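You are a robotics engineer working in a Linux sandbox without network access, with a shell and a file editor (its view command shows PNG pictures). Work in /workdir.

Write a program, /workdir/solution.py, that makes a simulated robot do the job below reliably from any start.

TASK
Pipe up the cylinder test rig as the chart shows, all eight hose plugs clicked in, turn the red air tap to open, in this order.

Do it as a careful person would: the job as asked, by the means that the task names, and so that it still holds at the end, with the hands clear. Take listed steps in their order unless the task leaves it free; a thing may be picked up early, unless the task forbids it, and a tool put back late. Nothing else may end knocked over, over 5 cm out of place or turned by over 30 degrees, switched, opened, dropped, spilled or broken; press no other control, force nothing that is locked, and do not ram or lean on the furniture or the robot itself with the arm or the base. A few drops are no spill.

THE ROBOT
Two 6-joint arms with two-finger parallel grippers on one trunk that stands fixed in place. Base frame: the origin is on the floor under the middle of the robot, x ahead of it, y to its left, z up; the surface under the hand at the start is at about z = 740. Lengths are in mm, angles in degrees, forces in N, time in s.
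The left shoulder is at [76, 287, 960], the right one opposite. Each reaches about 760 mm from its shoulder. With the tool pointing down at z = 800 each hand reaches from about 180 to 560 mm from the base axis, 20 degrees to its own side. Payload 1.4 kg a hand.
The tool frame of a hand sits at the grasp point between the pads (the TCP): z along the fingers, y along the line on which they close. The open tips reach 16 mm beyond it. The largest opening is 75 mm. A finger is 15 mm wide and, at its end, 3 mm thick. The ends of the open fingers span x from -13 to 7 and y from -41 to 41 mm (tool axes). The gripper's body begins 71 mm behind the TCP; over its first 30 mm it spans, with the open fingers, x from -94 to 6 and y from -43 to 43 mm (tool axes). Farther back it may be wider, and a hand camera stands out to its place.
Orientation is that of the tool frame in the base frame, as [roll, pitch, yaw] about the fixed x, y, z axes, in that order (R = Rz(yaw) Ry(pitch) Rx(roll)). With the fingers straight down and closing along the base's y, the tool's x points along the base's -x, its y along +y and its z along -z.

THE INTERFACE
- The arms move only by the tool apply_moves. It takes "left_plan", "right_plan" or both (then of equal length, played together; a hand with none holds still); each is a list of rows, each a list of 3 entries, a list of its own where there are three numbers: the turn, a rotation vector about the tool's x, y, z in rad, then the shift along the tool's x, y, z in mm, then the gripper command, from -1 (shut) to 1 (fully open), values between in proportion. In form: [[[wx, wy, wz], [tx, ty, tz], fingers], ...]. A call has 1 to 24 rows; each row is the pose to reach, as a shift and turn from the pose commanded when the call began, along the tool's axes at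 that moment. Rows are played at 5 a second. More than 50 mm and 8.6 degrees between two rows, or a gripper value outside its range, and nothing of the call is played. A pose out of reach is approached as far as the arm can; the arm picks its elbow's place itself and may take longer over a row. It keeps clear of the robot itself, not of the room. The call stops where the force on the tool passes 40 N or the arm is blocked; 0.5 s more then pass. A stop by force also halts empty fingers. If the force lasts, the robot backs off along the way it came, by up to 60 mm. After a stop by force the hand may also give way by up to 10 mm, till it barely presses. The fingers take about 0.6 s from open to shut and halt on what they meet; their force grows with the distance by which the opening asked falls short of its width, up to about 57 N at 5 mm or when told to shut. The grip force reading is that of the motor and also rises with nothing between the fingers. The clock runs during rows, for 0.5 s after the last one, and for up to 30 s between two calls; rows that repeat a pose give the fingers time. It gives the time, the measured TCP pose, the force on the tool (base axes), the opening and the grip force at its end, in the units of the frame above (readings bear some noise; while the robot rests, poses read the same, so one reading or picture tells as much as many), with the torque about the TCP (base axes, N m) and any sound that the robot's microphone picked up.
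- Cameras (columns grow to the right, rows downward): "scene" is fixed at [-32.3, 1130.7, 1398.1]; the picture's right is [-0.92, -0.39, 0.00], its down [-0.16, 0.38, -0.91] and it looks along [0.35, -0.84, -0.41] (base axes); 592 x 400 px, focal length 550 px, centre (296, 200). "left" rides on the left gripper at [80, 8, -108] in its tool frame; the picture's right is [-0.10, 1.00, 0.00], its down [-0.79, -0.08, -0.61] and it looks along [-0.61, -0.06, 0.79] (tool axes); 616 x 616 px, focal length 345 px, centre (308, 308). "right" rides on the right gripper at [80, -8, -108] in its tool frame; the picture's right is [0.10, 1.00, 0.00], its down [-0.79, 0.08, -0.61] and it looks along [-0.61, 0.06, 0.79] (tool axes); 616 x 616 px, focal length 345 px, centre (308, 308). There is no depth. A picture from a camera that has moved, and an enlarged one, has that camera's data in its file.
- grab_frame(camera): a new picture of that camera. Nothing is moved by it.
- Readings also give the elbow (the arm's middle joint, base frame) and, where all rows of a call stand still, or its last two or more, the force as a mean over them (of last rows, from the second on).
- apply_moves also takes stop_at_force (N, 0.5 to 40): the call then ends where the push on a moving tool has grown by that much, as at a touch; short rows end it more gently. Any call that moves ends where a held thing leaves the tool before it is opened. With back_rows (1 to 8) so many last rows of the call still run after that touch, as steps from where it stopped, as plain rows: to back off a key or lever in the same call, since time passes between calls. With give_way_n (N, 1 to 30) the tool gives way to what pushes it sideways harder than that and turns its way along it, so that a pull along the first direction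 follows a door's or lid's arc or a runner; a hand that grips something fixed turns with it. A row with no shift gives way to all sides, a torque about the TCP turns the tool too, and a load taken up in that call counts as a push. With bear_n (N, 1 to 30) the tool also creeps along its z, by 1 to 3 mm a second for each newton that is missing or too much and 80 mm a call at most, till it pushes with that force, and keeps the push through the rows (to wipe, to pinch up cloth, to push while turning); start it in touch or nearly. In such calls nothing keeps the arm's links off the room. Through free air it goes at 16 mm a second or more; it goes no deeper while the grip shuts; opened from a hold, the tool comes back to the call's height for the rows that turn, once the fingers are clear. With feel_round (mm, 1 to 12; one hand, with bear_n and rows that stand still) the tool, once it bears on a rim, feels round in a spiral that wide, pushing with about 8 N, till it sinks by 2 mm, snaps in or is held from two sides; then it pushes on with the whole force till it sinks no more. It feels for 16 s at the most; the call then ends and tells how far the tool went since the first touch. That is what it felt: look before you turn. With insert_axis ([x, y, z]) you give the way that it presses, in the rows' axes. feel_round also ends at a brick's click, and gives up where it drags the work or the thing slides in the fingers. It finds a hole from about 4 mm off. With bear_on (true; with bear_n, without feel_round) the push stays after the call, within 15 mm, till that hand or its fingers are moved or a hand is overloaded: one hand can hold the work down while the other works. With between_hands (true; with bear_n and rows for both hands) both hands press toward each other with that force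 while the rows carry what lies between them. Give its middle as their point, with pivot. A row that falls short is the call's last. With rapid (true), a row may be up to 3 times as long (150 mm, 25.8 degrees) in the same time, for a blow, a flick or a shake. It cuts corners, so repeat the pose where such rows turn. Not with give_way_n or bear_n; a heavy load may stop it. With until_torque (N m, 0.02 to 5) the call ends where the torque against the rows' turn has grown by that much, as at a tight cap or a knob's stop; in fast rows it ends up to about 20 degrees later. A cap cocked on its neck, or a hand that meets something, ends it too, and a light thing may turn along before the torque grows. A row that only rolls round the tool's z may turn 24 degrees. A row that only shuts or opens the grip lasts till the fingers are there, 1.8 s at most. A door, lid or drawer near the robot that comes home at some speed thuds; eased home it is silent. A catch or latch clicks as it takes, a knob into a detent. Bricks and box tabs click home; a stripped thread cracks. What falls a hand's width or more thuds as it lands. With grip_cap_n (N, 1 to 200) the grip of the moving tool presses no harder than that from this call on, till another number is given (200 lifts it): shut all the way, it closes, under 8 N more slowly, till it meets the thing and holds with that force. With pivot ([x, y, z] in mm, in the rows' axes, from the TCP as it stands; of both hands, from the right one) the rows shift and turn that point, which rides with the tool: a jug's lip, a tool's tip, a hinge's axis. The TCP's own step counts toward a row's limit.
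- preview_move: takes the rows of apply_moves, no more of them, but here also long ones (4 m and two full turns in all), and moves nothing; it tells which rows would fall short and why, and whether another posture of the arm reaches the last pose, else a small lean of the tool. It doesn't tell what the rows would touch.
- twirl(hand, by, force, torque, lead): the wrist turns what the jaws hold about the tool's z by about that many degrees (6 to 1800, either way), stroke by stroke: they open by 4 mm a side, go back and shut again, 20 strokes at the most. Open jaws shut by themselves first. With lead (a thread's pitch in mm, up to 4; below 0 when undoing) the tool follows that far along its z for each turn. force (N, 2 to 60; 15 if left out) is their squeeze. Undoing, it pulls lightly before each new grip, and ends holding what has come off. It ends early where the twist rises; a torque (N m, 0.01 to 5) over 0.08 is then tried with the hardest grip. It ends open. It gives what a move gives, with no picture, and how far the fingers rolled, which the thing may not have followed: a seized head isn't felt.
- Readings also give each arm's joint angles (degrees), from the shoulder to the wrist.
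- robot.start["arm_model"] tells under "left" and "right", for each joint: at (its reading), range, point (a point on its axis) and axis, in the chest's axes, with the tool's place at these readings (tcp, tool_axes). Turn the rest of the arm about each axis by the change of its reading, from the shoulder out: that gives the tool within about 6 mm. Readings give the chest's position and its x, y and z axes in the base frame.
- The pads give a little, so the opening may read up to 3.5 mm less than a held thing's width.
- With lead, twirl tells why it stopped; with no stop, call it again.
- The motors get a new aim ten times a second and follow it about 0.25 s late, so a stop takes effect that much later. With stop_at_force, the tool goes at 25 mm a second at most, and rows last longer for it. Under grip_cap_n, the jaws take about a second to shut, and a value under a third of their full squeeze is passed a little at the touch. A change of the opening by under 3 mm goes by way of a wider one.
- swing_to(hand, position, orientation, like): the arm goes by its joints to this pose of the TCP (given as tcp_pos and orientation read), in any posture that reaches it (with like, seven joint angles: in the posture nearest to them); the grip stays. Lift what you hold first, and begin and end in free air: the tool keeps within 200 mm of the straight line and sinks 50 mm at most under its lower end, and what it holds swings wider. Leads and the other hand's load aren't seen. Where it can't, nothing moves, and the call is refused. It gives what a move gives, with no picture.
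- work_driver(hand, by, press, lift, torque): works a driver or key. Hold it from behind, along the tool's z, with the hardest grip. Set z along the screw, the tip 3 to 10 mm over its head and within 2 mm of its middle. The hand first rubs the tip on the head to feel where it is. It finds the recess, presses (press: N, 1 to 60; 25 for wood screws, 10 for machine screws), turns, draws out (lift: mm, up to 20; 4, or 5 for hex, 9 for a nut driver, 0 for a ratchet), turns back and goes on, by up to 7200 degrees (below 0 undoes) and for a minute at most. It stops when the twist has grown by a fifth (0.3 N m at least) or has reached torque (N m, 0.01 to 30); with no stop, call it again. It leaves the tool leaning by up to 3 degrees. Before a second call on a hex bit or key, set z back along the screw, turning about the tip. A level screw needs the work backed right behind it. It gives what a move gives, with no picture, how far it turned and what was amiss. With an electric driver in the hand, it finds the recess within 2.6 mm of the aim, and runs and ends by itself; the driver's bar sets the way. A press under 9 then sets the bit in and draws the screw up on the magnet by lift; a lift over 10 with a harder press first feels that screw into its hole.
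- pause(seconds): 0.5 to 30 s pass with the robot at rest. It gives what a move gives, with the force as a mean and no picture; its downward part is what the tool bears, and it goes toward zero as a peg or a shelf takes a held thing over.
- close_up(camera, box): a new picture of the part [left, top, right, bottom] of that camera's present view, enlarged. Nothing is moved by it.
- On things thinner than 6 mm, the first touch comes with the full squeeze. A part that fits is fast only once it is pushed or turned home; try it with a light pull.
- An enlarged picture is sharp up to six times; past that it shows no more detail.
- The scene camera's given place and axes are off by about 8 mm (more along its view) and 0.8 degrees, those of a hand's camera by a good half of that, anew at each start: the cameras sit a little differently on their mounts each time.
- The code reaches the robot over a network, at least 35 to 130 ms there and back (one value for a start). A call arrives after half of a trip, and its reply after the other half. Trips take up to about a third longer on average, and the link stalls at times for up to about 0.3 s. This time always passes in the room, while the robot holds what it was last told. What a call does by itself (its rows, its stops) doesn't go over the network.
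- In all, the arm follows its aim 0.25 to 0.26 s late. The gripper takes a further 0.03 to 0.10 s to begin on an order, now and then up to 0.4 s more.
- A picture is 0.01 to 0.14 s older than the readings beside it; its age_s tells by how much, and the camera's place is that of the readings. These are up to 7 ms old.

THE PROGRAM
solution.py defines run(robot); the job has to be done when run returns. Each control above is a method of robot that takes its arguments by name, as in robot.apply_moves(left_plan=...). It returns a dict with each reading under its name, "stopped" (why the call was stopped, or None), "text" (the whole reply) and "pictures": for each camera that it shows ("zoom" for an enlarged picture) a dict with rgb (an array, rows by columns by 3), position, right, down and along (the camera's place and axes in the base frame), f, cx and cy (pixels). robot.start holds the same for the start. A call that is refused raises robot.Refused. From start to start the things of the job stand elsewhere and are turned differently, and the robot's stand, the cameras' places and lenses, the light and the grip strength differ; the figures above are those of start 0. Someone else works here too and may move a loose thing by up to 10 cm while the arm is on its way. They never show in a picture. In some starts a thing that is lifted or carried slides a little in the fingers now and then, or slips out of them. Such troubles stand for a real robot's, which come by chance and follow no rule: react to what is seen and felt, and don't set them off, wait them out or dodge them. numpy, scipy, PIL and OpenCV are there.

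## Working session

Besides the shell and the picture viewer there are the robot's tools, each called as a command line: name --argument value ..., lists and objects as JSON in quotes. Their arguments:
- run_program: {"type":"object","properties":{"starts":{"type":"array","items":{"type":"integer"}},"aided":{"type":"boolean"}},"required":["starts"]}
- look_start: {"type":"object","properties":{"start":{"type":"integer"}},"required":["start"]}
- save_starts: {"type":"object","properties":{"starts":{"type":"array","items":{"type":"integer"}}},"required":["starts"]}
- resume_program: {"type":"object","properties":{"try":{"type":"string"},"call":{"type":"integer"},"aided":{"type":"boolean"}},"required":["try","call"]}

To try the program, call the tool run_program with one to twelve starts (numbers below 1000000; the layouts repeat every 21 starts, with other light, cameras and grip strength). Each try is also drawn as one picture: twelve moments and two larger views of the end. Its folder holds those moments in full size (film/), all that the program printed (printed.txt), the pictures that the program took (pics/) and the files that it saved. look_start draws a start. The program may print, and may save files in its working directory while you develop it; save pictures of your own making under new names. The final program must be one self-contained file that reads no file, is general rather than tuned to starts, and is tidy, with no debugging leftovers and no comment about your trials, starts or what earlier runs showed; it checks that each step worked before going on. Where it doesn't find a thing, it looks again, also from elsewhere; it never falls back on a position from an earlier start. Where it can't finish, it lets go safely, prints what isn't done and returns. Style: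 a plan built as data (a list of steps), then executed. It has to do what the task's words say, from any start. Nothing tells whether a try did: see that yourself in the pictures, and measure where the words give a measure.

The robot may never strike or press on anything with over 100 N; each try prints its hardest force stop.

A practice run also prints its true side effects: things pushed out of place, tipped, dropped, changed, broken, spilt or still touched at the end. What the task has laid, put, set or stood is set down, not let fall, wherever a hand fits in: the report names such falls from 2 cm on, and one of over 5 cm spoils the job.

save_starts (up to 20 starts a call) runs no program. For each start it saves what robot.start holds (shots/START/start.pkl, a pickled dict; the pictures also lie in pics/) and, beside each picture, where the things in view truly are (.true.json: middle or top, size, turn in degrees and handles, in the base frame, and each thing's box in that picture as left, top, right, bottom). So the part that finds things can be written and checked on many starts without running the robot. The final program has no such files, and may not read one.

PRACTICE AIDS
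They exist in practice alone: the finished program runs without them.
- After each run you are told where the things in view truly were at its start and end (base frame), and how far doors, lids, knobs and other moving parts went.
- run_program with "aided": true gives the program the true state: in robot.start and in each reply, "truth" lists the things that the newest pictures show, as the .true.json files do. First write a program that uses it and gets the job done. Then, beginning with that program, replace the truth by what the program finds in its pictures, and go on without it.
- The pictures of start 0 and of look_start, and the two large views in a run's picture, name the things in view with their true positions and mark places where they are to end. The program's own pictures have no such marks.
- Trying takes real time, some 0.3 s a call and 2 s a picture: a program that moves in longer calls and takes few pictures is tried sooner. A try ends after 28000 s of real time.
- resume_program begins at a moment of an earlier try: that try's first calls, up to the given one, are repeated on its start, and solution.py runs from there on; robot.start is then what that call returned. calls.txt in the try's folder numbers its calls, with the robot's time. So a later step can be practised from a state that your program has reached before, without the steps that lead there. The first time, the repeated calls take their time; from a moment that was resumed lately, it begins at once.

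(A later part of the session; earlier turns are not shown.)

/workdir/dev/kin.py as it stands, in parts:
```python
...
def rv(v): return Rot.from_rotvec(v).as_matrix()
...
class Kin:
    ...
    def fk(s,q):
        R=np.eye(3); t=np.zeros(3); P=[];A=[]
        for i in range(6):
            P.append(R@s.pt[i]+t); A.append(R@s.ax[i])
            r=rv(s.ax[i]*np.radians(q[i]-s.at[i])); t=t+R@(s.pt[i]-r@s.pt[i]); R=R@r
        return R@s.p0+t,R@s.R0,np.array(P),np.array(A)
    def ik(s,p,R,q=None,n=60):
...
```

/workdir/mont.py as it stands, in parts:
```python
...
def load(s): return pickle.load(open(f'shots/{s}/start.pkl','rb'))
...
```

```bash
cd /workdir; cat > dev/vis.py <<'E'
import cv2
class Cam:
    def __init__(s,pic,R=None,t=None):
        s.rgb=pic['rgb']; s.f=pic['f']; s.c=np.array([pic['cx'],pic['cy']])-0.5; s.pic=pic
        if R is None:
            R=np.array([pic['right'],pic['down'],pic['along']]).T; u,_,v=np.linalg.svd(R); R=u@v; t=np.array(pic['position'],float)
        s.R=R; s.t=t
    def moved(s,d): return Cam(s.pic,rv(d[:3])@s.R,s.t+d[3:])
    def px(s,X):
        Y=(np.asarray(X,float)-s.t)@s.R; return Y[...,:2]/np.maximum(Y[...,2:],1)*s.f+s.c
    def ray(s,uv):
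        uv=np.asarray(uv,float); d=np.concatenate([(uv-s.c)/s.f,np.ones(uv.shape[:-1]+(1,))],-1)@s.R.T; return d/np.linalg.norm(d,axis=-1,keepdims=True)
    def at_z(s,uv,z):
        d=s.ray(uv); return s.t+d*(z-s.t[2])/d[...,2:]
def sample(img,uv):
    return cv2.remap(img,uv[...,0].astype(np.float32),uv[...,1].astype(np.float32),cv2.INTER_LINEAR,borderMode=cv2.BORDER_REPLICATE)
def rig_edges(P):
    X=[];T=[];N=[];F=[];G=[]
    def rect(c,u,v,a,b,g):
        c,u,v=map(lambda w:np.array(w,float),(c,u,v))
        for (e,h,t,l) in ((u,a,v,b),(-u,a,v,b),(v,b,u,a),(-v,b,u,a)):
            for k in (-.6,-.2,.2,.6): X.append(c+e*h/2+t*l/2*k);T.append(t);N.append(e);F.append(np.cross(u,v));G.append(g)
    def circ(c,r,sg,g):
        for a in np.arange(12)*np.pi/6:
            e=np.array([np.cos(a),np.sin(a),0]); X.append(c+e*r);T.append(np.cross([0,0,1],e));N.append(e*sg);F.append([0,0,1]);G.append(g)
    ex,ey,ez=np.eye(3)
    for a in '1234':
        y=P['y4']+(4-int(a))*P['dy']
        circ(np.array([P['xm'],y,P['zm']]),P['rh'],-1,'h'+a)
        rect([P['xf'],y+P['fy'],P['zf']],ez,ey,P['fh'],P['fw'],'f'+a)
        rect([P['xt'],y+P['ty'],P['zt']],ex,ey,P['th'],P['tw'],'t'+a)
    for a in 'ABCD':
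        circ(np.array([P['xA' if a in 'AB' else 'xC'],P['y'+a],P['zc']]),P['rh'],-1,'h'+a)
        rect([P['xlA' if a in 'AB' else 'xlC'],P['y'+a]+P['ly'],748],ex,ey,P['lh'],P['lw'],'p'+a)
    rect([P['xS'],P['yS'],748],ex,ey,P['sh'],P['sw'],'pS'); rect([P['xO'],P['yO'],748],ex,ey,P['oh'],P['ow'],'pO')
    return tuple(map(np.array,(X,T,N,F,G)))
def rig_boxes(P):
    B=[[P['xf']+.5,P['y4']-25,740,P['xm']+19,P['y4']+3*P['dy']+30,P['zt']-.5]]
    for x,y0,y1 in((P['xA'],P['yB'],P['yA']),(P['xC'],P['yC'],P['yD'])): B.append([x-17,y0-13,740,x+17,y1+13,P['zc']-12])
    B.append([P['xA']-6,P['yB']-70,757,P['xA']+6,P['yB'],771]); B.append([P['xC']-6,P['yD'],757,P['xC']+6,P['yD']+70,771])
    for x,y in [(P['xm'],P['y4']+k*P['dy']) for k in range(4)]+[(P['xA' if a in 'AB' else 'xC'],P['y'+a]) for a in 'ABCD']: B.append([x-9,y-9,770,x+9,y+9,P['zc']-2])
    return np.array(B)
def hidden(t,X,B):
    d=(t-X)[:,None]; d=np.where(np.abs(d)<1e-6,1e-6,d)
    a=(B[None,:,:3]-X[:,None])/d; b=(B[None,:,3:]-X[:,None])/d
    lo=np.minimum(a,b).max(2); hi=np.maximum(a,b).min(2)
    return ((lo<hi)&(hi>0.004)&(lo<1)).any(1)
def rig_px(cam,E,B):
    X,T,N,F,G=E; v=cam.t-X; v/=np.linalg.norm(v,axis=1)[:,None]
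    p=cam.px(X); t=cam.px(X+T*.1)-p; n=np.c_[-t[:,1],t[:,0]]; n/=np.linalg.norm(n,axis=1)[:,None]+1e-9
    n*=np.sign(((cam.px(X+N*.1)-p)*n).sum(1))[:,None]
    ok=((v*F).sum(1)>0.2)&~hidden(cam.t,X,B)&(-v@cam.R[:,2]>0.3)
    return p,n,ok
def find_edges(img,p,n,rng,thr=5):
    s=np.arange(-rng-1,rng+1.01,.5); pr=sample(img,p[:,None]+n[:,None]*s[None,:,None])
    g=(pr[:,:-2]-pr[:,2:]); s=s[1:-1]
    pk=(g[:,1:-1]>=g[:,:-2])&(g[:,1:-1]>g[:,2:])
    k=np.argmax(np.where(pk,g[:,1:-1]*(1-.5*(s[1:-1]/rng)**2),0),1)+1; i=np.arange(len(p))
    a,b,c=g[i,k-1],g[i,k],g[i,k+1]
    ok=pk[i,k-1]&(b>thr)&(p>2).all(1)&(p<np.array(img.shape[1::-1])-3).all(1)
    return s[k]+.25*(a-c)/np.minimum(a-2*b+c,-1e-6),ok,b
def cam_jac(cam,X,n):
    Y=(X-cam.t)@cam.R; g=np.c_[n,-(n*Y[:,:2]).sum(1)/Y[:,2]]*cam.f/Y[:,2:]@cam.R.T
    return np.c_[np.cross(g,X-cam.t),-g],g
def red(cam,s): return cv2.GaussianBlur(cam.rgb[...,0].astype(np.float32),(0,0),s)
def fit_cam(cam,E,B,ranges=(6,4,3,2,2),prior=(.03,10)):
    img=red(cam,.8); W=np.diag([1/prior[0]**2]*3+[1/prior[1]**2]*3); tot=np.zeros(6)
    for rng in ranges:
        p,n,ok=rig_px(cam,E,B); d,good,_=find_edges(img,p,n,rng); vis=ok&(p>2).all(1)&(p<613).all(1); good&=ok
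        J,_=cam_jac(cam,E[0][good],n[good]); r=d[good]; x=np.zeros(6)
        for _ in range(6):
            w=1/(1+((r-J@x)/(rng*.2))**2)/(rng*.3)**2; H=J.T@(J*w[:,None]); x=np.linalg.solve(H+W,J.T@(w*r)-W@tot)
        cam=cam.moved(x); tot+=x
    inl=np.abs(r-J@x)<.7
    return cam,int(inl.sum()),int(vis.sum()),H
def coarse(cam,E,B,reach=70):
    img=cv2.pyrDown(red(cam,1.2)); gx=cv2.Sobel(img,cv2.CV_32F,1,0); gy=cv2.Sobel(img,cv2.CV_32F,0,1); m=np.hypot(gx,gy)+60
    r=reach//2; G=cv2.copyMakeBorder(np.dstack([gx/m,gy/m]),r,r,r,r,cv2.BORDER_CONSTANT); out=[]
    mid=E[0].mean(0)-cam.t; axis=mid/np.linalg.norm(mid)
    for roll in np.radians(np.arange(-7.5,8,2.5)):
        for sc in (-.06,0,.06):
            c=cam.moved(np.r_[axis*roll,mid*sc]); p,n,ok=rig_px(c,E,B); ok&=(p>0).all(1)&(p<613).all(1); q=np.round(p[ok]/2).astype(int)
            T=np.zeros(img.shape+(2,),np.float32); np.add.at(T,(q[:,1],q[:,0]),-n[ok])
            S=cv2.matchTemplate(G,T,cv2.TM_CCORR); _,v,_,loc=cv2.minMaxLoc(S)
            a=c.ray(p[ok].mean(0)); b=c.ray(p[ok].mean(0)+2*(np.array(loc)-r))
            out.append((v,c.moved(np.r_[np.cross(b,a),0,0,0])))
    return [c for v,c in sorted(out,key=lambda o:-o[0])[:4]]
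E
cat > dev/ba1.py <<'E'
import sys,pickle,time; exec(open('dev/kin.py').read()); exec(open('dev/vis.py').read())
np.set_printoptions(precision=2,suppress=True,linewidth=200)
P={'zm': 792.7, 'zc': 793.3, 'xm': 519.0, 'y4': 18.5, 'dy': 49.6, 'xA': 445.2, 'yA': 171.9, 'yB': 82.5, 'xC': 371.5, 'yC': -57.2, 'yD': 32.2, 'lw': 19.7, 'lh': 17.3, 'xlA': 415.6, 'xlC': 341.9, 'xS': 466.2, 'yS': -55.3, 'xO': 487.5, 'yO': -14.6, 'sw': 33.2, 'sh': 11.5, 'ow': 34.2, 'oh': 11.7, 'xf': 499.4, 'zf': 765.2, 'fw': 19.4, 'fh': 18.9, 'zt': 785.5, 'ty': 19.9, 'tw': 14.9, 'th': 15.7, 'xt': 514.1,'rh':3.7,'fy':0,'ly':0}
E=rig_edges(P);B=rig_boxes(P); V=[]
for run,off in (('005_start0',[0,0,0]),('005_start4',[-50,-50,0])):
    for t,r,c in pickle.load(open(f'runs/{run}/log.pkl','rb')):
        if t!='pic': continue
        k,pic=list(r['pictures'].items())[0]
        c0=Cam(pic); c0.t=c0.t-off
        if k=='zoom':
            cam,n,v,H=fit_cam(Cam(pic,cam.R,cam.t),E,B,(6,4,3,2),(.003,1))
        else:
            hand=k; cam,n,v,H=max((fit_cam(x,E,B) for x in coarse(c0,E,B)),key=lambda o:o[1])
        V.append(dict(run=run,hand=hand,zoom=k=='zoom',cam=(pic,cam.R,cam.t),read=c,off=off,n=n,v=v))
print([(v['n'],v['v']) for v in V])
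keys=[k for k in P if k not in('xm','y4','dy')]; s=50/P['dy']
P={k:(748+(v-748)*s if k[0]=='z' else 519+(v-519)*s if k[0]=='x' else 18.5+(v-18.5)*s if k[0]=='y' else v*s) for k,v in P.items()}
for v in V: p,R,t=v['cam']; o=np.array([519,18.5,748]); v['cam']=(p,R,o+(t-o)*s)
for it in range(8):
    E=rig_edges(P);B=rig_boxes(P); dX=np.stack([rig_edges({**P,k:P[k]+1})[0]-E[0] for k in keys],-1)
    A=np.eye(len(keys))*.1; b=np.zeros(len(keys)); rr=[]
    for v in V:
        cam,v['n'],v['v'],v['H']=fit_cam(Cam(*v['cam']),E,B,(3,2,2),(.01,3)); v['cam']=(cam.pic,cam.R,cam.t)
        if v['n']<.4*v['v'] or v['n']<20: continue
        p,n,ok=rig_px(cam,E,B); d,good,_=find_edges(red(cam,.8),p,n,3 if it<4 else 2); good&=ok
        J,g=cam_jac(cam,E[0][good],n[good]); Jp=np.einsum('ni,nik->nk',g,dX[good]); r=d[good]; w=1/(1+(r/.5)**2); rr+=list(r)
        Hc=np.linalg.inv(J.T@(J*w[:,None])+np.diag([1e2]*3+[1e-3]*3)); C=Jp.T@(J*w[:,None])
        A+=Jp.T@(Jp*w[:,None])-C@Hc@C.T; b+=Jp.T@(w*r)-C@Hc@(J.T@(w*r))
    x=np.linalg.solve(A,b); P.update({k:P[k]+d for k,d in zip(keys,x)}); print(it,np.median(np.abs(rr)),np.abs(x).max())
print({k:round(float(v),2) for k,v in P.items()}); print([(v['n'],v['v']) for v in V])
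pickle.dump((P,V),open('dev/ba1.pkl','wb'))
E
time python3 dev/ba1.py
```

```text
[(248, 320), (32, 56), (58, 133), (68, 137), (197, 305), (171, 301), (129, 257), (163, 266), (37, 61), (31, 118), (55, 130), (97, 277), (205, 272), (231, 320), (200, 312), (22, 34), (31, 59), (64, 164), (158, 250), (76, 216), (224, 298), (189, 296), (201, 317), (192, 303), (236, 315), (170, 281), (167, 284), (159, 263), (154, 296), (159, 294), (160, 293), (158, 269), (183, 297), (251, 320), (174, 262), (239, 310), (43, 72), (42, 72), (88, 214), (167, 264), (144, 289), (157, 278), (188, 262), (26, 43), (28, 52), (71, 151), (202, 284), (190, 274), (175, 261), (199, 291), (23, 55), (26, 57), (98, 228), (174, 273), (100, 218), (90, 187), (185, 282), (97, 264), (165, 245), (122, 257), (213, 296), (196, 267), (178, 286), (119, 203), (208, 294), (149, 245), (166, 263), (176, 261), (185, 278), (171, 275), (164, 299), (178, 281), (217, 315), (155, 278), (208, 320), (194, 318), (122, 241), (163, 292), (185, 320), (159, 260), (170, 314), (131, 235), (202, 320), (143, 268), (207, 313), (206, 320), (140, 269), (141, 257), (168, 313), (154, 294), (106, 192), (145, 288), (175, 300), (208, 311), (176, 304), (190, 320), (190, 320), (159, 274), (182, 297), (156, 260), (138, 254), (181, 274), (194, 279), (157, 281), (159, 275), (82, 261), (181, 287), (145, 247), (125, 229), (140, 263), (171, 300), (163, 287), (141, 250), (137, 242), (181, 289), (165, 284), (139, 284), (98, 256), (188, 295), (164, 270), (164, 275), (191, 306)]
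0 0.4981843989226036 1.720362420596455
1 0.20502331852912903 0.3376834537468982
2 0.185956209897995 0.3111096799046751
3 0.18545729666948318 0.4452436586630528
4 0.17492903023958206 0.5225613176395848
5 0.17751140892505646 0.734592894047629
6 0.18175238370895386 1.148463250024806
7 0.1824566274881363 0.9722840104023303
{'zm': 793.98, 'zc': 793.97, 'xm': 519.0, 'y4': 18.5, 'dy': 50.0, 'xA': 443.98, 'yA': 173.5, 'yB': 83.49, 'xC': 368.96, 'yC': -56.52, 'yD': 33.49, 'lw': 20.35, 'lh': 18.32, 'xlA': 414.96, 'xlC': 339.93, 'xS': 465.97, 'yS': -56.5, 'xO': 487.95, 'yO': -15.51, 'sw': 34.39, 'sh': 12.5, 'ow': 34.36, 'oh': 12.47, 'xf': 498.53, 'zf': 767.55, 'fw': 20.29, 'fh': 18.4, 'zt': 782.55, 'ty': 18.42, 'tw': 15.45, 'th': 18.39, 'xt': 518.48, 'rh': 3.41, 'fy': -0.0, 'ly': 0.01}
[(303, 320), (55, 56), (118, 134), (129, 137), (281, 303), (262, 302), (216, 257), (215, 264), (49, 64), (61, 123), (99, 130), (129, 277), (248, 268), (303, 320), (268, 314), (34, 34), (50, 59), (129, 166), (224, 245), (135, 175), (281, 298), (260, 291), (296, 317), (278, 315), (298, 315), (222, 281), (246, 278), (244, 258), (271, 296), (269, 293), (263, 291), (247, 268), (276, 297), (303, 320), (228, 257), (292, 305), (57, 73), (59, 72), (187, 212), (235, 248), (258, 275), (230, 266), (237, 258), (31, 42), (31, 53), (103, 149), (254, 274), (244, 263), (228, 249), (261, 281), (48, 57), (45, 57), (174, 217), (231, 263), (118, 215), (111, 146), (243, 276), (60, 257), (218, 235), (177, 212), (269, 287), (245, 264), (252, 273), (147, 186), (263, 286), (217, 240), (199, 252), (234, 252), (251, 267), (235, 269), (261, 299), (226, 281), (296, 313), (231, 285), (293, 320), (290, 311), (169, 228), (260, 292), (289, 319), (239, 254), (273, 313), (211, 231), (288, 320), (233, 276), (292, 310), (292, 318), (233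, 270), (206, 253), (277, 312), (265, 304), (149, 192), (225, 285), (268, 297), (296, 310), (259, 305), (277, 318), (284, 317), (226, 267), (275, 293), (232, 251), (200, 242), (246, 267), (259, 274), (238, 267), (240, 263), (122, 252), (256, 276), (218, 235), (181, 220), (215, 253), (270, 294), (242, 279), (214, 239), (210, 229), (260, 279), (246, 277), (190, 280), (123, 252), (270, 284), (240, 263), (254, 270), (284, 300)]
real	0m30.349s
user	0m29.806s
sys	0m0.716s
```

```bash
cd /workdir; python3 - <<'E'
s=open('dev/ba1.py').read()
a=s.index("P={'zm'"); b=s.index('\n',a)
s=s[:a]+"P={'zm': 794, 'zc': 794, 'xm': 519.0, 'y4': 20, 'dy': 50.0, 'xA': 444, 'yA': 175, 'yB': 85, 'xC': 369, 'yC': -55, 'yD': 35, 'lw': 20.35, 'lh': 18.32, 'xlA': 415, 'xlC': 340, 'xS': 466, 'yS': -55, 'xO': 488, 'yO': -14, 'sw': 34.39, 'sh': 12.5, 'ow': 34.36, 'oh': 12.47, 'xf': 498.5, 'zf': 767.55, 'fw': 20.29, 'fh': 18.4, 'zt': 782, 'ty': 18.42, 'tw': 15.45, 'th': 18.39, 'xt': 519, 'rh': 3.41, 'fy': -0.0, 'ly': 0.01}"+s[b:]
s=s.replace("print([(v['n'],v['v']) for v in V])","print(np.sort([round(v['n']/v['v'],2) for v in V])[:12])")
open('dev/ba1.py','w').write(s)
E
python3 dev/ba1.py
cat > dev/err.py <<'E'
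import sys,pickle,time; exec(open('dev/kin.py').read()); exec(open('dev/vis.py').read())
from scipy.optimize import least_squares
np.set_printoptions(precision=2,suppress=True,linewidth=200)
P,V=pickle.load(open('dev/ba1.pkl','rb'))
def rpy(o): return Rot.from_euler('xyz',o,degrees=True).as_matrix()
def rvec(R): return Rot.from_matrix(R).as_rotvec()
for run,st in(('005_start0',0),('005_start4',4)):
  S=pickle.load(open(f'shots/{st}/start.pkl','rb'))
  for h in('left','right'):
    K=Kin(S['arm_model'][h],np.array(S['chest position']))
    W=[v for v in V if v['run']==run and v['hand']==h and not v['zoom'] and v['n']>.75*v['v']]
    D=[]
    for v in W:
        c0=Cam(v['cam'][0]); p=np.array(v['read'][h+'_tcp_pos']); R=rpy(v['read'][h+'_orientation']); q=np.array(v['read'][h+'_joint angles'])[K.k]
        D.append((q,R.T@(c0.t-p),R.T@c0.R,v['cam'][2]+v['off'],v['cam'][1],c0,np.abs(K.fk(q)[0]-p).max()))
    print(run,h,len(W),'mount',np.mean([d[1] for d in D],0),np.std([d[1] for d in D],0),'fk err',max(d[6] for d in D))
    e=np.array([np.r_[d[3]-d[5].t,np.degrees(rvec(d[4]@d[5].R.T))] for d in D]); print(' raw mean',e.mean(0),'sd',e.std(0))
    def tau(q):
        p,R,Pj,A=K.fk(q); ms=[(Pj[1]+Pj[2])/2,(Pj[2]+Pj[3])/2,Pj[4],Pj[5]]; m=[1.4,1,.5,.8]; first=[1,2,3,5]
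        return np.array([sum(A[j]@np.cross((c-Pj[j])/1000,[0,0,-9.8*w]) for c,w,f in zip(ms,m,first) if j<=f) for j in range(6)])
    TA=[tau(d[0]) for d in D]
    def res(x,mode):
        r=[]
        for d,ta in zip(D,TA):
            q=d[0]+x[:6]
            if 'g' in mode: q=q+x[12:18]*ta
            if 's' in mode: q=q+x[18:24]*(d[0]-K.at)/100
            p,R,_,_=K.fk(q); t=p+R@(d[1]+x[6:9]); Rc=R@rv(np.radians(x[9:12]))@d[2]
            if 'b' in mode: Rb=rv(np.radians(np.r_[x[27:29],0])); t=Rb@(t-K.pt[0])+K.pt[0]+x[24:27]; Rc=Rb@Rc
            r+=list(t-d[3])+list(np.degrees(rvec(Rc@d[4].T))*3)
        return np.r_[r,x*.03]
    for mode in('','g','s','b','gb','gsb'):
        s=least_squares(res,np.zeros(29),args=(mode,)); r=s.fun[:-29].reshape(-1,6)/[1,1,1,3,3,3]
        print('  ',mode.ljust(3),'sd',r.std(0),'' if mode not in('','g','gsb') else s.x[:12 if mode=='' else 18 if mode=='g' else 29])
E
python3 dev/err.py
```

```text
[0.55 0.56 0.57 0.6  0.61 0.64 0.74 0.79 0.81 0.83 0.84 0.85]
0 0.15549904108047485 0.6013721696875962
1 0.14817208051681519 0.09679720356978766
2 0.14756669849157333 0.03533089948894784
3 0.14808537065982819 0.015111438473690144
4 0.14759524166584015 0.010902796488090238
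5 0.1476060450077057 0.003954207764789883
6 0.14698901027441025 0.0034204844270010835
7 0.14731404185295105 0.0026090371711208
{'zm': 793.99, 'zc': 793.98, 'xm': 519.0, 'y4': 20.0, 'dy': 50.0, 'xA': 443.94, 'yA': 174.99, 'yB': 84.96, 'xC': 368.92, 'yC': -55.05, 'yD': 34.95, 'lw': 20.36, 'lh': 18.32, 'xlA': 414.94, 'xlC': 339.91, 'xS': 465.96, 'yS': -55.05, 'xO': 487.97, 'yO': -14.04, 'sw': 34.39, 'sh': 12.51, 'ow': 34.4, 'oh': 12.49, 'xf': 498.53, 'zf': 767.56, 'fw': 20.3, 'fh': 18.39, 'zt': 781.98, 'ty': 18.03, 'tw': 16.21, 'th': 18.53, 'xt': 519.04, 'rh': 3.41, 'fy': 0.0, 'ly': 0.02}
[0.6  0.62 0.62 0.63 0.74 0.75 0.77 0.83 0.83 0.84 0.84 0.84]
005_start0 left 26 mount [  78.75    7.91 -108.81] [0.24 0.26 0.3 ] fk err 0.5688638131748576
 raw mean [-4.81  3.22 -2.39  0.    2.64  3.26] sd [2.36 1.96 1.96 0.74 1.43 0.53]
       sd [0.7  1.18 0.97 0.15 0.12 0.15] [-0.27  0.72 -0.14  1.52  1.02 18.76 -6.61 37.43 -1.03  0.67  0.13 15.22]
   g   sd [0.7  1.14 0.75 0.18 0.13 0.16] [-0.27  1.16 -0.59  1.23  1.05 16.66 -5.04 33.16 -1.69  0.6   0.31 13.12  0.   -0.06  0.11  0.03 -1.95  0.  ]
   s   sd [0.84 1.09 0.65 0.16 0.12 0.16] 
   b   sd [0.35 0.65 0.33 0.07 0.07 0.14] 
   gb  sd [0.38 0.62 0.3  0.06 0.06 0.14] 
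   gsb sd [0.37 0.62 0.26 0.06 0.05 0.13] [ 0.46  0.22 -0.23  1.91  0.56  4.4   0.49  3.17 -2.74  0.21  0.06  0.03 -0.    0.03  0.07  0.31 -0.62  0.   -0.54  0.2   0.22  0.08 -1.01  0.01  7.19  5.64 -5.73  0.02 -0.76]
005_start0 right 23 mount [  78.83   -7.95 -108.23] [0.2  0.31 0.28] fk err 0.6583391022952583
 raw mean [-4.41 -5.   -7.52 -0.83  0.64 -0.54] sd [1.13 1.57 1.71 0.25 0.29 0.12]
       sd [0.7  0.72 0.52 0.09 0.1  0.12] [ 0.06 -0.1   0.66  0.19  0.76  2.51  6.04 -5.99  3.27 -0.25  0.35 -2.  ]
   g   sd [0.72 0.7  0.48 0.09 0.1  0.12] [ 0.05 -0.01  1.    0.26  0.77  2.77  5.96 -6.52  3.29 -0.27  0.31 -2.26 -0.   -0.01 -0.08 -0.04  0.34  0.  ]
   s   sd [0.74 0.68 0.45 0.08 0.11 0.13] 
   b   sd [0.61 0.57 0.34 0.09 0.07 0.12] 
   gb  sd [0.58 0.6  0.33 0.08 0.05 0.12] 
   gsb sd [0.59 0.58 0.3  0.08 0.06 0.12] [ 0.34  0.29 -0.86  0.77  0.43  0.61  4.97  0.08  1.11 -0.03  0.31  0.23  0.   -0.01  0.19  0.32 -0.76  0.   -0.28  0.52  0.27  0.23 -0.83 -0.02  2.66 -2.92 -5.61  0.13 -0.53]
005_start4 left 26 mount [  80.16    7.53 -108.38] [0.41 0.16 0.23] fk err 0.5913381432229698
 raw mean [ 2.65  7.67  3.61  1.78  1.59 -0.56] sd [2.48 2.45 2.59 0.4  0.47 0.16]
       sd [0.73 1.75 2.19 0.23 0.18 0.2 ] [ -0.75   1.    -0.39   1.85   0.67  65.4  -83.22 107.38  -5.37   0.95   0.55  66.6 ]
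   g   sd [0.97 1.74 1.16 0.3  0.2  0.25] [ -0.73   2.75  -0.27   1.68   0.53  33.46 -29.14  68.53  -8.61   0.81   0.43  34.69   0.    -0.18   0.02  -1.1   -4.99   0.  ]
   s   sd [1.11 1.31 0.96 0.24 0.16 0.26] 
   b   sd [0.51 0.57 0.36 0.08 0.08 0.15] 
   gb  sd [0.49 0.54 0.35 0.07 0.06 0.14] 
   gsb sd [0.38 0.47 0.33 0.07 0.07 0.13] [-0.   -0.31  0.68  2.24  0.34 -2.9  -0.13 -5.72 -9.25  0.84 -0.44 -2.41  0.    0.16 -0.05  0.32 -0.07  0.   -1.76 -1.55 -0.11 -0.17 -1.55 -0.26 11.96 -0.51 -5.53 -0.14 -0.82]
005_start4 right 26 mount [  78.04   -7.89 -106.15] [0.34 0.23 0.16] fk err 0.7647350480141313
 raw mean [-17.56  -3.18   0.18   2.47   0.08   0.22] sd [2.86 5.5  2.6  0.32 0.61 0.66]
       sd [0.95 1.38 2.49 0.23 0.29 0.23] [ -0.33  -0.66   1.88  -2.62  -2.19   3.14  12.87   1.2  -11.68   0.1   -0.15  -2.99]
   g   sd [0.74 1.47 1.12 0.24 0.2  0.24] [-0.39 -2.97  4.11 -2.76 -2.33  3.68 13.55 -0.13 -7.06  0.21 -0.19 -3.59 -0.    0.2  -0.51  1.78  4.08  0.  ]
   s   sd [1.03 1.26 1.01 0.21 0.19 0.27] 
   b   sd [0.54 0.52 0.31 0.08 0.08 0.13] 
   gb  sd [0.46 0.52 0.24 0.06 0.07 0.13] 
   gsb sd [0.45 0.45 0.23 0.05 0.07 0.12] [ -0.95   0.58   0.47  -2.65  -3.17   0.32   9.38   5.93 -12.19   0.01   0.41  -0.47  -0.     0.04   0.03   0.08   2.8   -0.    -1.37  -0.03  -0.18  -0.44  -0.42  -0.2   -7.69  -1.94  -3.96   0.07
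  -1.49]
```

```bash
cd /workdir; cat > dev/lag.py <<'E'
import sys,pickle,time; exec(open('dev/kin.py').read())
import cv2
np.set_printoptions(precision=2,suppress=True,linewidth=200)
def rpy(o): return Rot.from_euler('xyz',o,degrees=True).as_matrix()
for run,st in(('005_start0',0),('005_start4',4)):
  S=pickle.load(open(f'shots/{st}/start.pkl','rb')); L=pickle.load(open(f'runs/{run}/log.pkl','rb'))
  for h in('left','right'):
    K=Kin(S['arm_model'][h],np.array(S['chest position'])); prev=None; out=[]
    for t,r,c in L:
        if t=='pic': continue
        if any('out of reach' in k for k in r): break
        if prev is not None and t=='go' and np.linalg.norm(prev[0]-c[h][0])>1:
            q0=np.array(r[h+'_joint angles'])[K.k]
            q=K.ik(np.array(r[h+'_tcp_pos']),rpy(r[h+'_orientation']),q0)[0]; qc=K.ik(*c[h],q)[0]
            qp=K.ik(c[h][0]*.9+prev[0]*.1,c[h][1]@rv(.1*Rot.from_matrix(c[h][1].T@prev[1]).as_rotvec()),q)[0]
            out.append((q-qc,qc-qp))
        prev=c[h]
    e=np.array([o[0] for o in out]); v=np.array([o[1] for o in out])
    print(run,h,len(e))
    for nm,m in(('+',v>.3),('-',v<-.3)):
        x=np.where(m,e,np.nan); print('  ',nm,np.nanmean(x,0),np.nanstd(x,0))
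E
python3 dev/lag.py
python3 - <<'E'
import pickle,cv2,numpy as np
L=pickle.load(open('/workdir/runs/004_start0/log.pkl','rb'))
Z=[r['pictures'] for t,r,c in L if t=='pic']
a=Z[1]['zoom']['rgb'][40:420,100:500]; b=Z[3]['zoom']['rgb'][40:420,100:400]
cv2.imwrite('/workdir/view/a.png',cv2.resize(np.hstack([a,b]),None,fx=2.4,fy=2.4,interpolation=cv2.INTER_CUBIC)[...,::-1]); print(Z[1]['zoom']['f'],Z[1]['zoom']['cx'],Z[1]['zoom']['cy'])
E
```

```text
005_start0 left 27
   + [-0.26 -0.59 -0.44 -0.24 -0.39 -0.32] [0.09 0.28 0.25 0.32 0.17 0.18]
   - [0.19 0.57 0.39 0.41 0.29 0.21] [0.13 0.08 0.43 0.24 0.14 0.14]
005_start0 right 19
   + [-0.19 -0.82 -0.47 -0.58 -0.42 -0.32] [0.08 0.59 0.36 0.57 0.15 0.13]
   - [0.19 0.65 0.83 0.45 0.34 0.3 ] [0.1  0.3  1.09 0.36 0.17 0.12]
005_start4 left 27
   + [-0.22 -0.57 -0.23 -0.27 -0.32 -0.32] [0.14 0.21 0.2  0.24 0.17 0.15]
   - [0.33 0.47 0.36 0.24 0.39 0.4 ] [0.12 0.32 0.34 0.28 0.18 0.19]
005_start4 right 27
   + [-0.15 -0.68 -0.36 -0.11 -0.37 -0.31] [0.09 0.4  0.5  0.2  0.2  0.2 ]
   - [0.21 0.61 0.39 0.34 0.32 0.24] [0.13 0.3  0.38 0.26 0.11 0.16]
966.4 302.4 358.4
```

View /workdir/view/a.png

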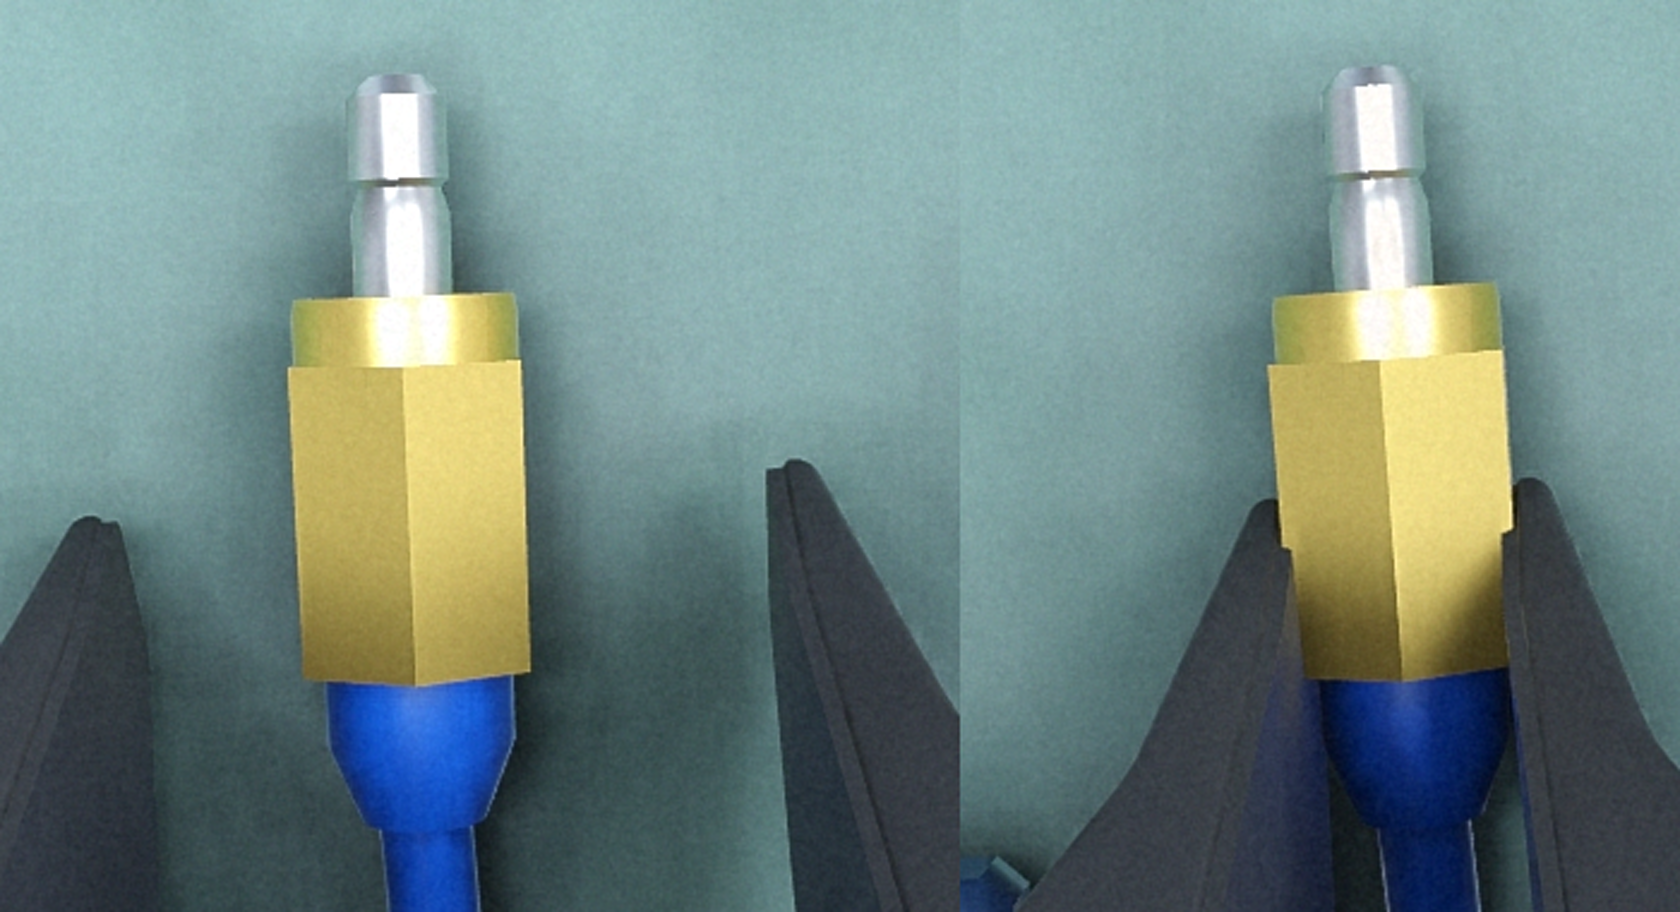

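```bash
cd /workdir; cat > dev/tips.py <<'E'
import sys,pickle,time; exec(open('dev/kin.py').read()); exec(open('dev/vis.py').read())
np.set_printoptions(precision=2,suppress=True,linewidth=200)
def rpy(o): return Rot.from_euler('xyz',o,degrees=True).as_matrix()
def tips(imgs):
    g=np.max([cv2.GaussianBlur(i.max(2),(0,0),.6) for i in imgs],0)[220:360,160:460]
    g=cv2.resize(g,None,fx=4,fy=4,interpolation=cv2.INTER_CUBIC)
    lo=np.percentile(g,8); hi=np.median(g[:100]); m=(g<lo+.4*(hi-lo)).astype(np.uint8); m=cv2.morphologyEx(m,cv2.MORPH_OPEN,np.ones((5,5)))
    n,lab,st,_=cv2.connectedComponentsWithStats(m); out=[]
    for k in sorted(sorted(range(1,n),key=lambda k:-st[k,4])[:2],key=lambda k:st[k,0]):
        top=st[k,1]; ys,xs=np.nonzero(lab[top:top+20]==k); out.append([(xs.mean()+.5)/4-.5+160,(top)/4-.5+220])
    return np.array(out)
if __name__=='__main__':
  for run in('005_start0','005_start4'):
    L=pickle.load(open(f'runs/{run}/log.pkl','rb'))
    for h in('left','right'):
        I=[r['pictures'][h]['rgb'] for t,r,c in L if t=='pic' and h in r['pictures']]
        print(run,h,[tips(I[k:k+4]).ravel() for k in (0,4,8,12)])
  for h,sg in(('left',1),('right',-1)):
    o=[]
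    for s in range(20):
        S=pickle.load(open(f'shots/{s}/start.pkl','rb')); pic=S['pictures'][h]; t=tips([pic['rgb']])
        if len(t)<2 or abs(t[1,0]-t[0,0]-182)>20 or abs(t[0,1]-t[1,1]+-18*sg)>6: continue
        c=Cam(pic); R=rpy(S[h+'_orientation']); c.t=R.T@(c.t-S[h+'_tcp_pos']); c.R=R.T@c.R
        r=c.ray(t); mount=np.array([80,8*sg,-108]); X=mount+r*(124/r[:,2:]); o.append(np.r_[X.mean(0)[:2],X[1]-X[0],S[h+'_opening'],c.t,np.degrees(Rot.from_matrix(c.R).as_rotvec())])
    o=np.array(o); print(h,len(o),np.mean(o,0),'\n   ',o.std(0))
E
python3 dev/tips.py
```

```text
005_start0 left [array([210.01, 274.  , 394.85, 259.5 ]), array([209.88, 274.25, 394.89, 259.5 ]), array([209.91, 274.25, 394.87, 259.5 ]), array([210.11, 273.75, 394.94, 259.5 ])]
005_start0 right [array([214.57, 274.75, 399.74, 290.  ]), array([214.58, 274.75, 399.68, 289.75]), array([214.62, 274.75, 399.74, 289.75]), array([214.61, 274.75, 399.72, 290.  ])]
005_start4 left [array([222.4 , 261.25, 404.41, 246.25]), array([222.34, 261.25, 404.43, 246.5 ]), array([222.44, 261.75, 404.45, 246.25]), array([222.47, 262.  , 404.36, 246.25])]
005_start4 right [array([201.04, 265.5 , 377.17, 280.25]), array([201.  , 265.25, 377.33, 280.75]), array([201.14, 265.25, 377.36, 281.  ]), array([201.06, 265.25, 377.33, 281.  ])]
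left 13 [   5.45    1.19    0.05   78.43   -0.     75.     79.87    7.76 -109.14  -28.45  -31.36   91.75] 
    [3.54 1.92 0.41 3.15 0.   0.09 0.47 0.3  0.28 0.06 0.07 0.06]
right 13 [   5.75   -2.03    0.18   78.69    0.     75.01   79.71   -7.72 -108.37  -30.56  -27.77   81.09] 
    [3.23 3.37 0.76 2.43 0.   0.08 0.64 0.48 0.63 0.05 0.05 0.03]
```

```bash
cd /workdir; mkdir -p src; cat > src/a_geom.py <<'E'
"""Pipes up the cylinder test rig as its chart shows and then opens the air tap.

All places are given in the rig's own frame: the origin is on the floor under the tap's
pivot, x points to the chart, y to the left, z up (mm). Each hand learns from pictures of
the rig where it truly is in that frame.
"""
import cv2
import numpy as np
from scipy.optimize import least_squares
from scipy.spatial.transform import Rotation

EX, EY, UP = np.eye(3)

# ---------------------------------------------------------------- the things of the job

TABLE_Z, PLATE_Z, SOCKET_Z = 740.0, 748.0, 794.0
SOCKETS = {"1": (0, 225), "2": (0, 175), "3": (0, 125), "4": (0, 75),
           "A": (-75, 230), "B": (-75, 140), "C": (-150, 0), "D": (-150, 90)}
RIG_MIDDLE = np.array([-70.0, 110.0, 770.0])

# A plug, measured from the middle of its hexagon toward the hose.
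PLUG_TIP, PLUG_FRONT, HEX_HALF, PLUG_REAR = -27.5, -13.5, 9.5, 18.5
COLLAR_R, HEX_R = 6.8, 8.08


# ---------------------------------------------------------------- geometry

def unit(v):
    return v / np.linalg.norm(v, axis=-1, keepdims=True)


def turn(vector):
    """The rotation matrix of a rotation vector."""
    return cv2.Rodrigues(np.asarray(vector, float).reshape(3, 1))[0]


def turn_vector(matrix):
    return Rotation.from_matrix(matrix).as_rotvec()


def turn_between(a, b):
    """The shortest rotation that takes the direction a to b."""
    n = np.cross(a, b)
    return turn(n * np.arctan2(np.linalg.norm(n), a @ b) / (np.linalg.norm(n) + 1e-12))


def angle_between(a, b):
    return np.degrees(np.arccos(np.clip(unit(a) @ unit(b), -1, 1)))


def attitude(yaw, lean):
    """Tool axes for a heading and a lean of the fingers forward from straight down."""
    return turn(UP * np.radians(yaw)) @ turn(-EY * np.radians(lean)) @ np.diag([-1.0, 1, -1])


def socket(name):
    return np.array([*SOCKETS[name], SOCKET_Z], float)


class Chain:
    """The six joints of an arm, as the robot itself reckons with them."""

    def __init__(self, model, chest):
        self.used = [i for i, axis in enumerate(model["axis"]) if np.any(axis)]
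        self.at = np.array(model["at"])[self.used]
        self.low, self.high = np.array(model["range"])[self.used].T
        self.points = np.array(model["point"])[self.used] + chest
        self.axes = unit(np.array(model["axis"])[self.used])
        self.tcp = np.array(model["tcp"]) + chest
        self.tool = turn(turn_vector(np.array(model["tool_axes"]).T))

    def links(self, q):
        """The tool's place and axes, and a point on and the axis of each joint."""
        R, t, points, axes = np.eye(3), np.zeros(3), [], []
        for point, axis, angle in zip(self.points, self.axes, np.radians(q - self.at)):
            points.append(R @ point + t)
            axes.append(R @ axis)
            R = R @ turn(axis * angle)
            t = points[-1] - R @ point
        return R @ self.tcp + t, R @ self.tool, np.array(points), np.array(axes)

    def pose(self, q):
        return self.links(q)[:2]

    def solve(self, p, R, q, margin=0.0, offsets=0.0):
        """Joint angles near q for a pose, and by about how many mm they miss it."""
        for _ in range(40):
            now, axes_now, points, axes = self.links(q + offsets)
            miss = np.r_[p - now, 200 * turn_vector(R @ axes_now.T)]
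            if np.linalg.norm(miss) < 0.02:
                break
            J = np.r_[np.cross(axes, now - points).T, 200 * axes.T]
            step = np.degrees(np.linalg.solve(J.T @ J + 25 * np.eye(6), J.T @ miss))
            q = np.clip(q + step * min(1, 20 / np.abs(step).max()),
                        self.low + margin, self.high - margin)
        return q, np.linalg.norm(miss)


E
cat > src/b_view.py <<'E'
# ---------------------------------------------------------------- pictures

class View:
    """A picture with the place (t) and axes (R: right, down, along) of its camera."""

    def __init__(self, picture, R, t):
        self.picture, self.R, self.t = picture, R, t
        self.rgb, self.f = picture["rgb"], picture["f"]
        self.centre = np.array([picture["cx"], picture["cy"]]) - 0.5

    def moved(self, by):
        return View(self.picture, turn(by[:3]) @ self.R, self.t + by[3:])

    def depth(self, X):
        return (X - self.t) @ self.R[:, 2]

    def pixels(self, X):
        Y = (X - self.t) @ self.R
        return Y[..., :2] / np.maximum(Y[..., 2:], 1) * self.f + self.centre

    def ray(self, uv):
        flat = (uv - self.centre) / self.f
        return unit(np.concatenate([flat, np.ones_like(flat[..., :1])], -1) @ self.R.T)

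    def at_height(self, uv, z):
        ray = self.ray(uv)
        return self.t + ray * (z - self.t[2]) / np.minimum(ray[..., 2:], -1e-3)

    def shows(self, uv, border=3):
        return ((uv > border) & (uv < np.array(self.rgb.shape[1::-1]) - 1 - border)).all(-1)

    def edge_normals(self, X, along, outward):
        """Where bits of edge lie in the picture, and their outward normals there."""
        uv = self.pixels(X)
        normal = unit((self.pixels(X + 0.1 * along) - uv)[:, ::-1] * [-1, 1] + 1e-12)
        side = ((self.pixels(X + 0.1 * outward) - uv) * normal).sum(1)
        return uv, normal * np.where(side < 0, -1, 1)[:, None]


def blur(image, sigma):
    return cv2.GaussianBlur(image.astype(np.float32), (0, 0), sigma)


def sample(image, uv):
    grid = uv.reshape(-1, uv.shape[-2], 2).astype(np.float32)
    values = cv2.remap(image, grid, None, cv2.INTER_LINEAR, borderMode=cv2.BORDER_REPLICATE)
    return values.reshape(uv.shape[:-1] + image.shape[2:])


def find_edges(image, uv, normal, reach, least, step=0.5):
    """How far along each normal the picture falls most steeply, and whether it does."""
    s = np.arange(-reach - 2 * step, reach + 2.1 * step, step)
    profile = sample(image, uv[:, None] + normal[:, None] * s[:, None])
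    fall, s = profile[:, :-2] - profile[:, 2:], s[2:-2]
    before, here, after = fall[:, :-2], fall[:, 1:-1], fall[:, 2:]
    peak = (here >= before) & (here > after) & (here > least)
    best = np.arange(len(uv)), np.argmax(peak * here * (1 - 0.5 * (s / reach) ** 2), 1)
    curve = np.minimum(before - 2 * here + after, -1e-6)[best]
    return s[best[1]] + step / 2 * (before - after)[best] / curve, peak[best]


def robust_step(J, misses, scale, noise, prior, pull):
    """A Gauss-Newton step that ignores stray edges, and the information behind it."""
    step = np.zeros(J.shape[1])
    for _ in range(6):
        weight = 1 / (1 + ((misses - J @ step) / scale) ** 2) / noise ** 2
        information = J.T @ (J * weight[:, None])
        step = np.linalg.solve(information + prior, J.T @ (weight * misses) + prior @ pull)
    return step, information


# ---------------------------------------------------------------- the rig in a picture

class Rig:
    """The rig's white labels and dark socket holes, and the blocks that may hide them."""

    def __init__(self):
        self.bits = []
        for name, (x, y) in SOCKETS.items():
            self.hole(socket(name))
            if name.isdigit():
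                self.label((-20.5, y, 767.5), UP, 18.4, 20.3)
                self.label((0, y + 18, 782), EX, 18.4, 16.3)
            else:
                self.label((x - 29, y, PLATE_Z), EX, 18.4, 20.3)
        self.label((-53, 0, PLATE_Z), EX, 12.4, 34.4)
        self.label((-31, 41, PLATE_Z), EX, 12.4, 34.4)
        self.X, self.along, self.outward, self.facing = map(np.array, zip(*self.bits))
        self.blocks = np.array(
            [[-20, 50, 740, 20, 255, 781.5], [-92, 127, 740, -58, 243, 782],
             [-167, -13, 740, -133, 103, 782], [-81, 70, 757, -69, 140, 771],
             [-156, 90, 757, -144, 160, 771], [-17, -17, 740, 17, 17, 780]]
            + [[x - 9, y - 9, 770, x + 9, y + 9, 792] for x, y in SOCKETS.values()], float)

    def hole(self, middle):
        for angle in np.arange(12) * np.pi / 6:
            out = np.array([np.cos(angle), np.sin(angle), 0])
            self.bits.append((middle + 3.4 * out, np.cross(UP, out), -out, UP))

    def label(self, middle, up, height, width):
        for out, size, along, length in ((up, height, EY, width), (EY, width, up, height)):
            for side in (-1, 1):
                for part in (-0.3, -0.1, 0.1, 0.3):
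                    X = middle + side * out * size / 2 + along * length * part
                    self.bits.append((X, along, side * out, np.cross(up, EY)))

    def hides(self, eye, X):
        way = (eye - X)[:, None] + 1e-6
        a, b = (self.blocks[:, :3] - X[:, None]) / way, (self.blocks[:, 3:] - X[:, None]) / way
        enter, leave = np.minimum(a, b).max(2), np.maximum(a, b).min(2)
        return ((enter < leave) & (leave > 0.004) & (enter < 1)).any(1)

    def edges(self, view):
        uv, normal = view.edge_normals(self.X, self.along, self.outward)
        seen = ((unit(view.t - self.X) * self.facing).sum(1) > 0.2) & view.shows(uv)
        seen &= (view.depth(self.X) > 30) & ~self.hides(view.t, self.X)
        return self.X[seen], uv[seen], normal[seen]

    def guesses(self, view, reach):
        """Camera poses near the view's at which the labels match the picture best."""
        small = cv2.pyrDown(blur(view.rgb[..., 0], 1.2))
        slope = np.dstack([cv2.Sobel(small, -1, 1, 0), cv2.Sobel(small, -1, 0, 1)])
        slope /= np.linalg.norm(slope, axis=2, keepdims=True) + 60
        slope = np.pad(slope, ((reach, reach), (reach, reach), (0, 0)))
        way, found = RIG_MIDDLE - view.t, []
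        for roll in np.radians(np.arange(-10, 11, 2.5)):
            for nearer in (-0.06, 0, 0.06):
                trial = view.moved(np.r_[unit(way) * roll, way * nearer])
                _, uv, normal = self.edges(trial)
                if len(uv) < 50:
                    continue
                pattern = np.zeros(small.shape + (2,), np.float32)
                np.add.at(pattern, tuple(np.round(uv / 2).astype(int).T[::-1]), -normal)
                _, score, _, at = cv2.minMaxLoc(cv2.matchTemplate(slope, pattern, cv2.TM_CCORR))
                rays = trial.ray(uv.mean(0) + [2 * (np.array(at) - reach), [0, 0]])
                found.append((score, trial.moved(np.r_[np.cross(*rays), 0, 0, 0])))
        return [trial for _, trial in sorted(found, key=lambda f: -f[0])[:5]]

    def fit(self, view, reaches, turn_doubt, shift_doubt):
        """The view with its camera set right, the edges that agree, and their information."""
        red = blur(view.rgb[..., 0], 0.8)
        prior = np.diag([np.radians(turn_doubt) ** -2] * 3 + [shift_doubt ** -2.0] * 3)
        total = np.zeros(6)
        for reach in reaches:
            X, uv, normal = self.edges(view)
            if len(X) < 10:
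                return view, 0, np.zeros((6, 6))
            misses, found = find_edges(red, uv, normal, reach, 5)
            X, normal, misses = X[found], normal[found], misses[found]
            Y = (X - view.t) @ view.R
            slope = np.c_[normal, -(normal * Y[:, :2]).sum(1) / Y[:, 2]] * view.f / Y[:, 2:]
            slope = slope @ view.R.T
            J = np.c_[np.cross(slope, X - view.t), -slope]
            step, information = robust_step(J, misses, 0.2 * reach, 0.3 * reach, prior, -total)
            view, total = view.moved(step), total + step
        return view, int((np.abs(misses - J @ step) < 0.7).sum()), information

    def white(self, view):
        """Gains that make the labels white."""
        X, uv, normal = self.edges(view)
        colours = sample(blur(view.rgb, 0.8), (uv - 2.5 * normal)[None])[0]
        colours = colours[(colours.min(1) > 110) & (colours.max(1) < 250)]
        if len(colours) < 10:
            return np.ones(3)
        return np.median(colours.mean(1, keepdims=True) / colours, 0)


RIG = Rig()


E
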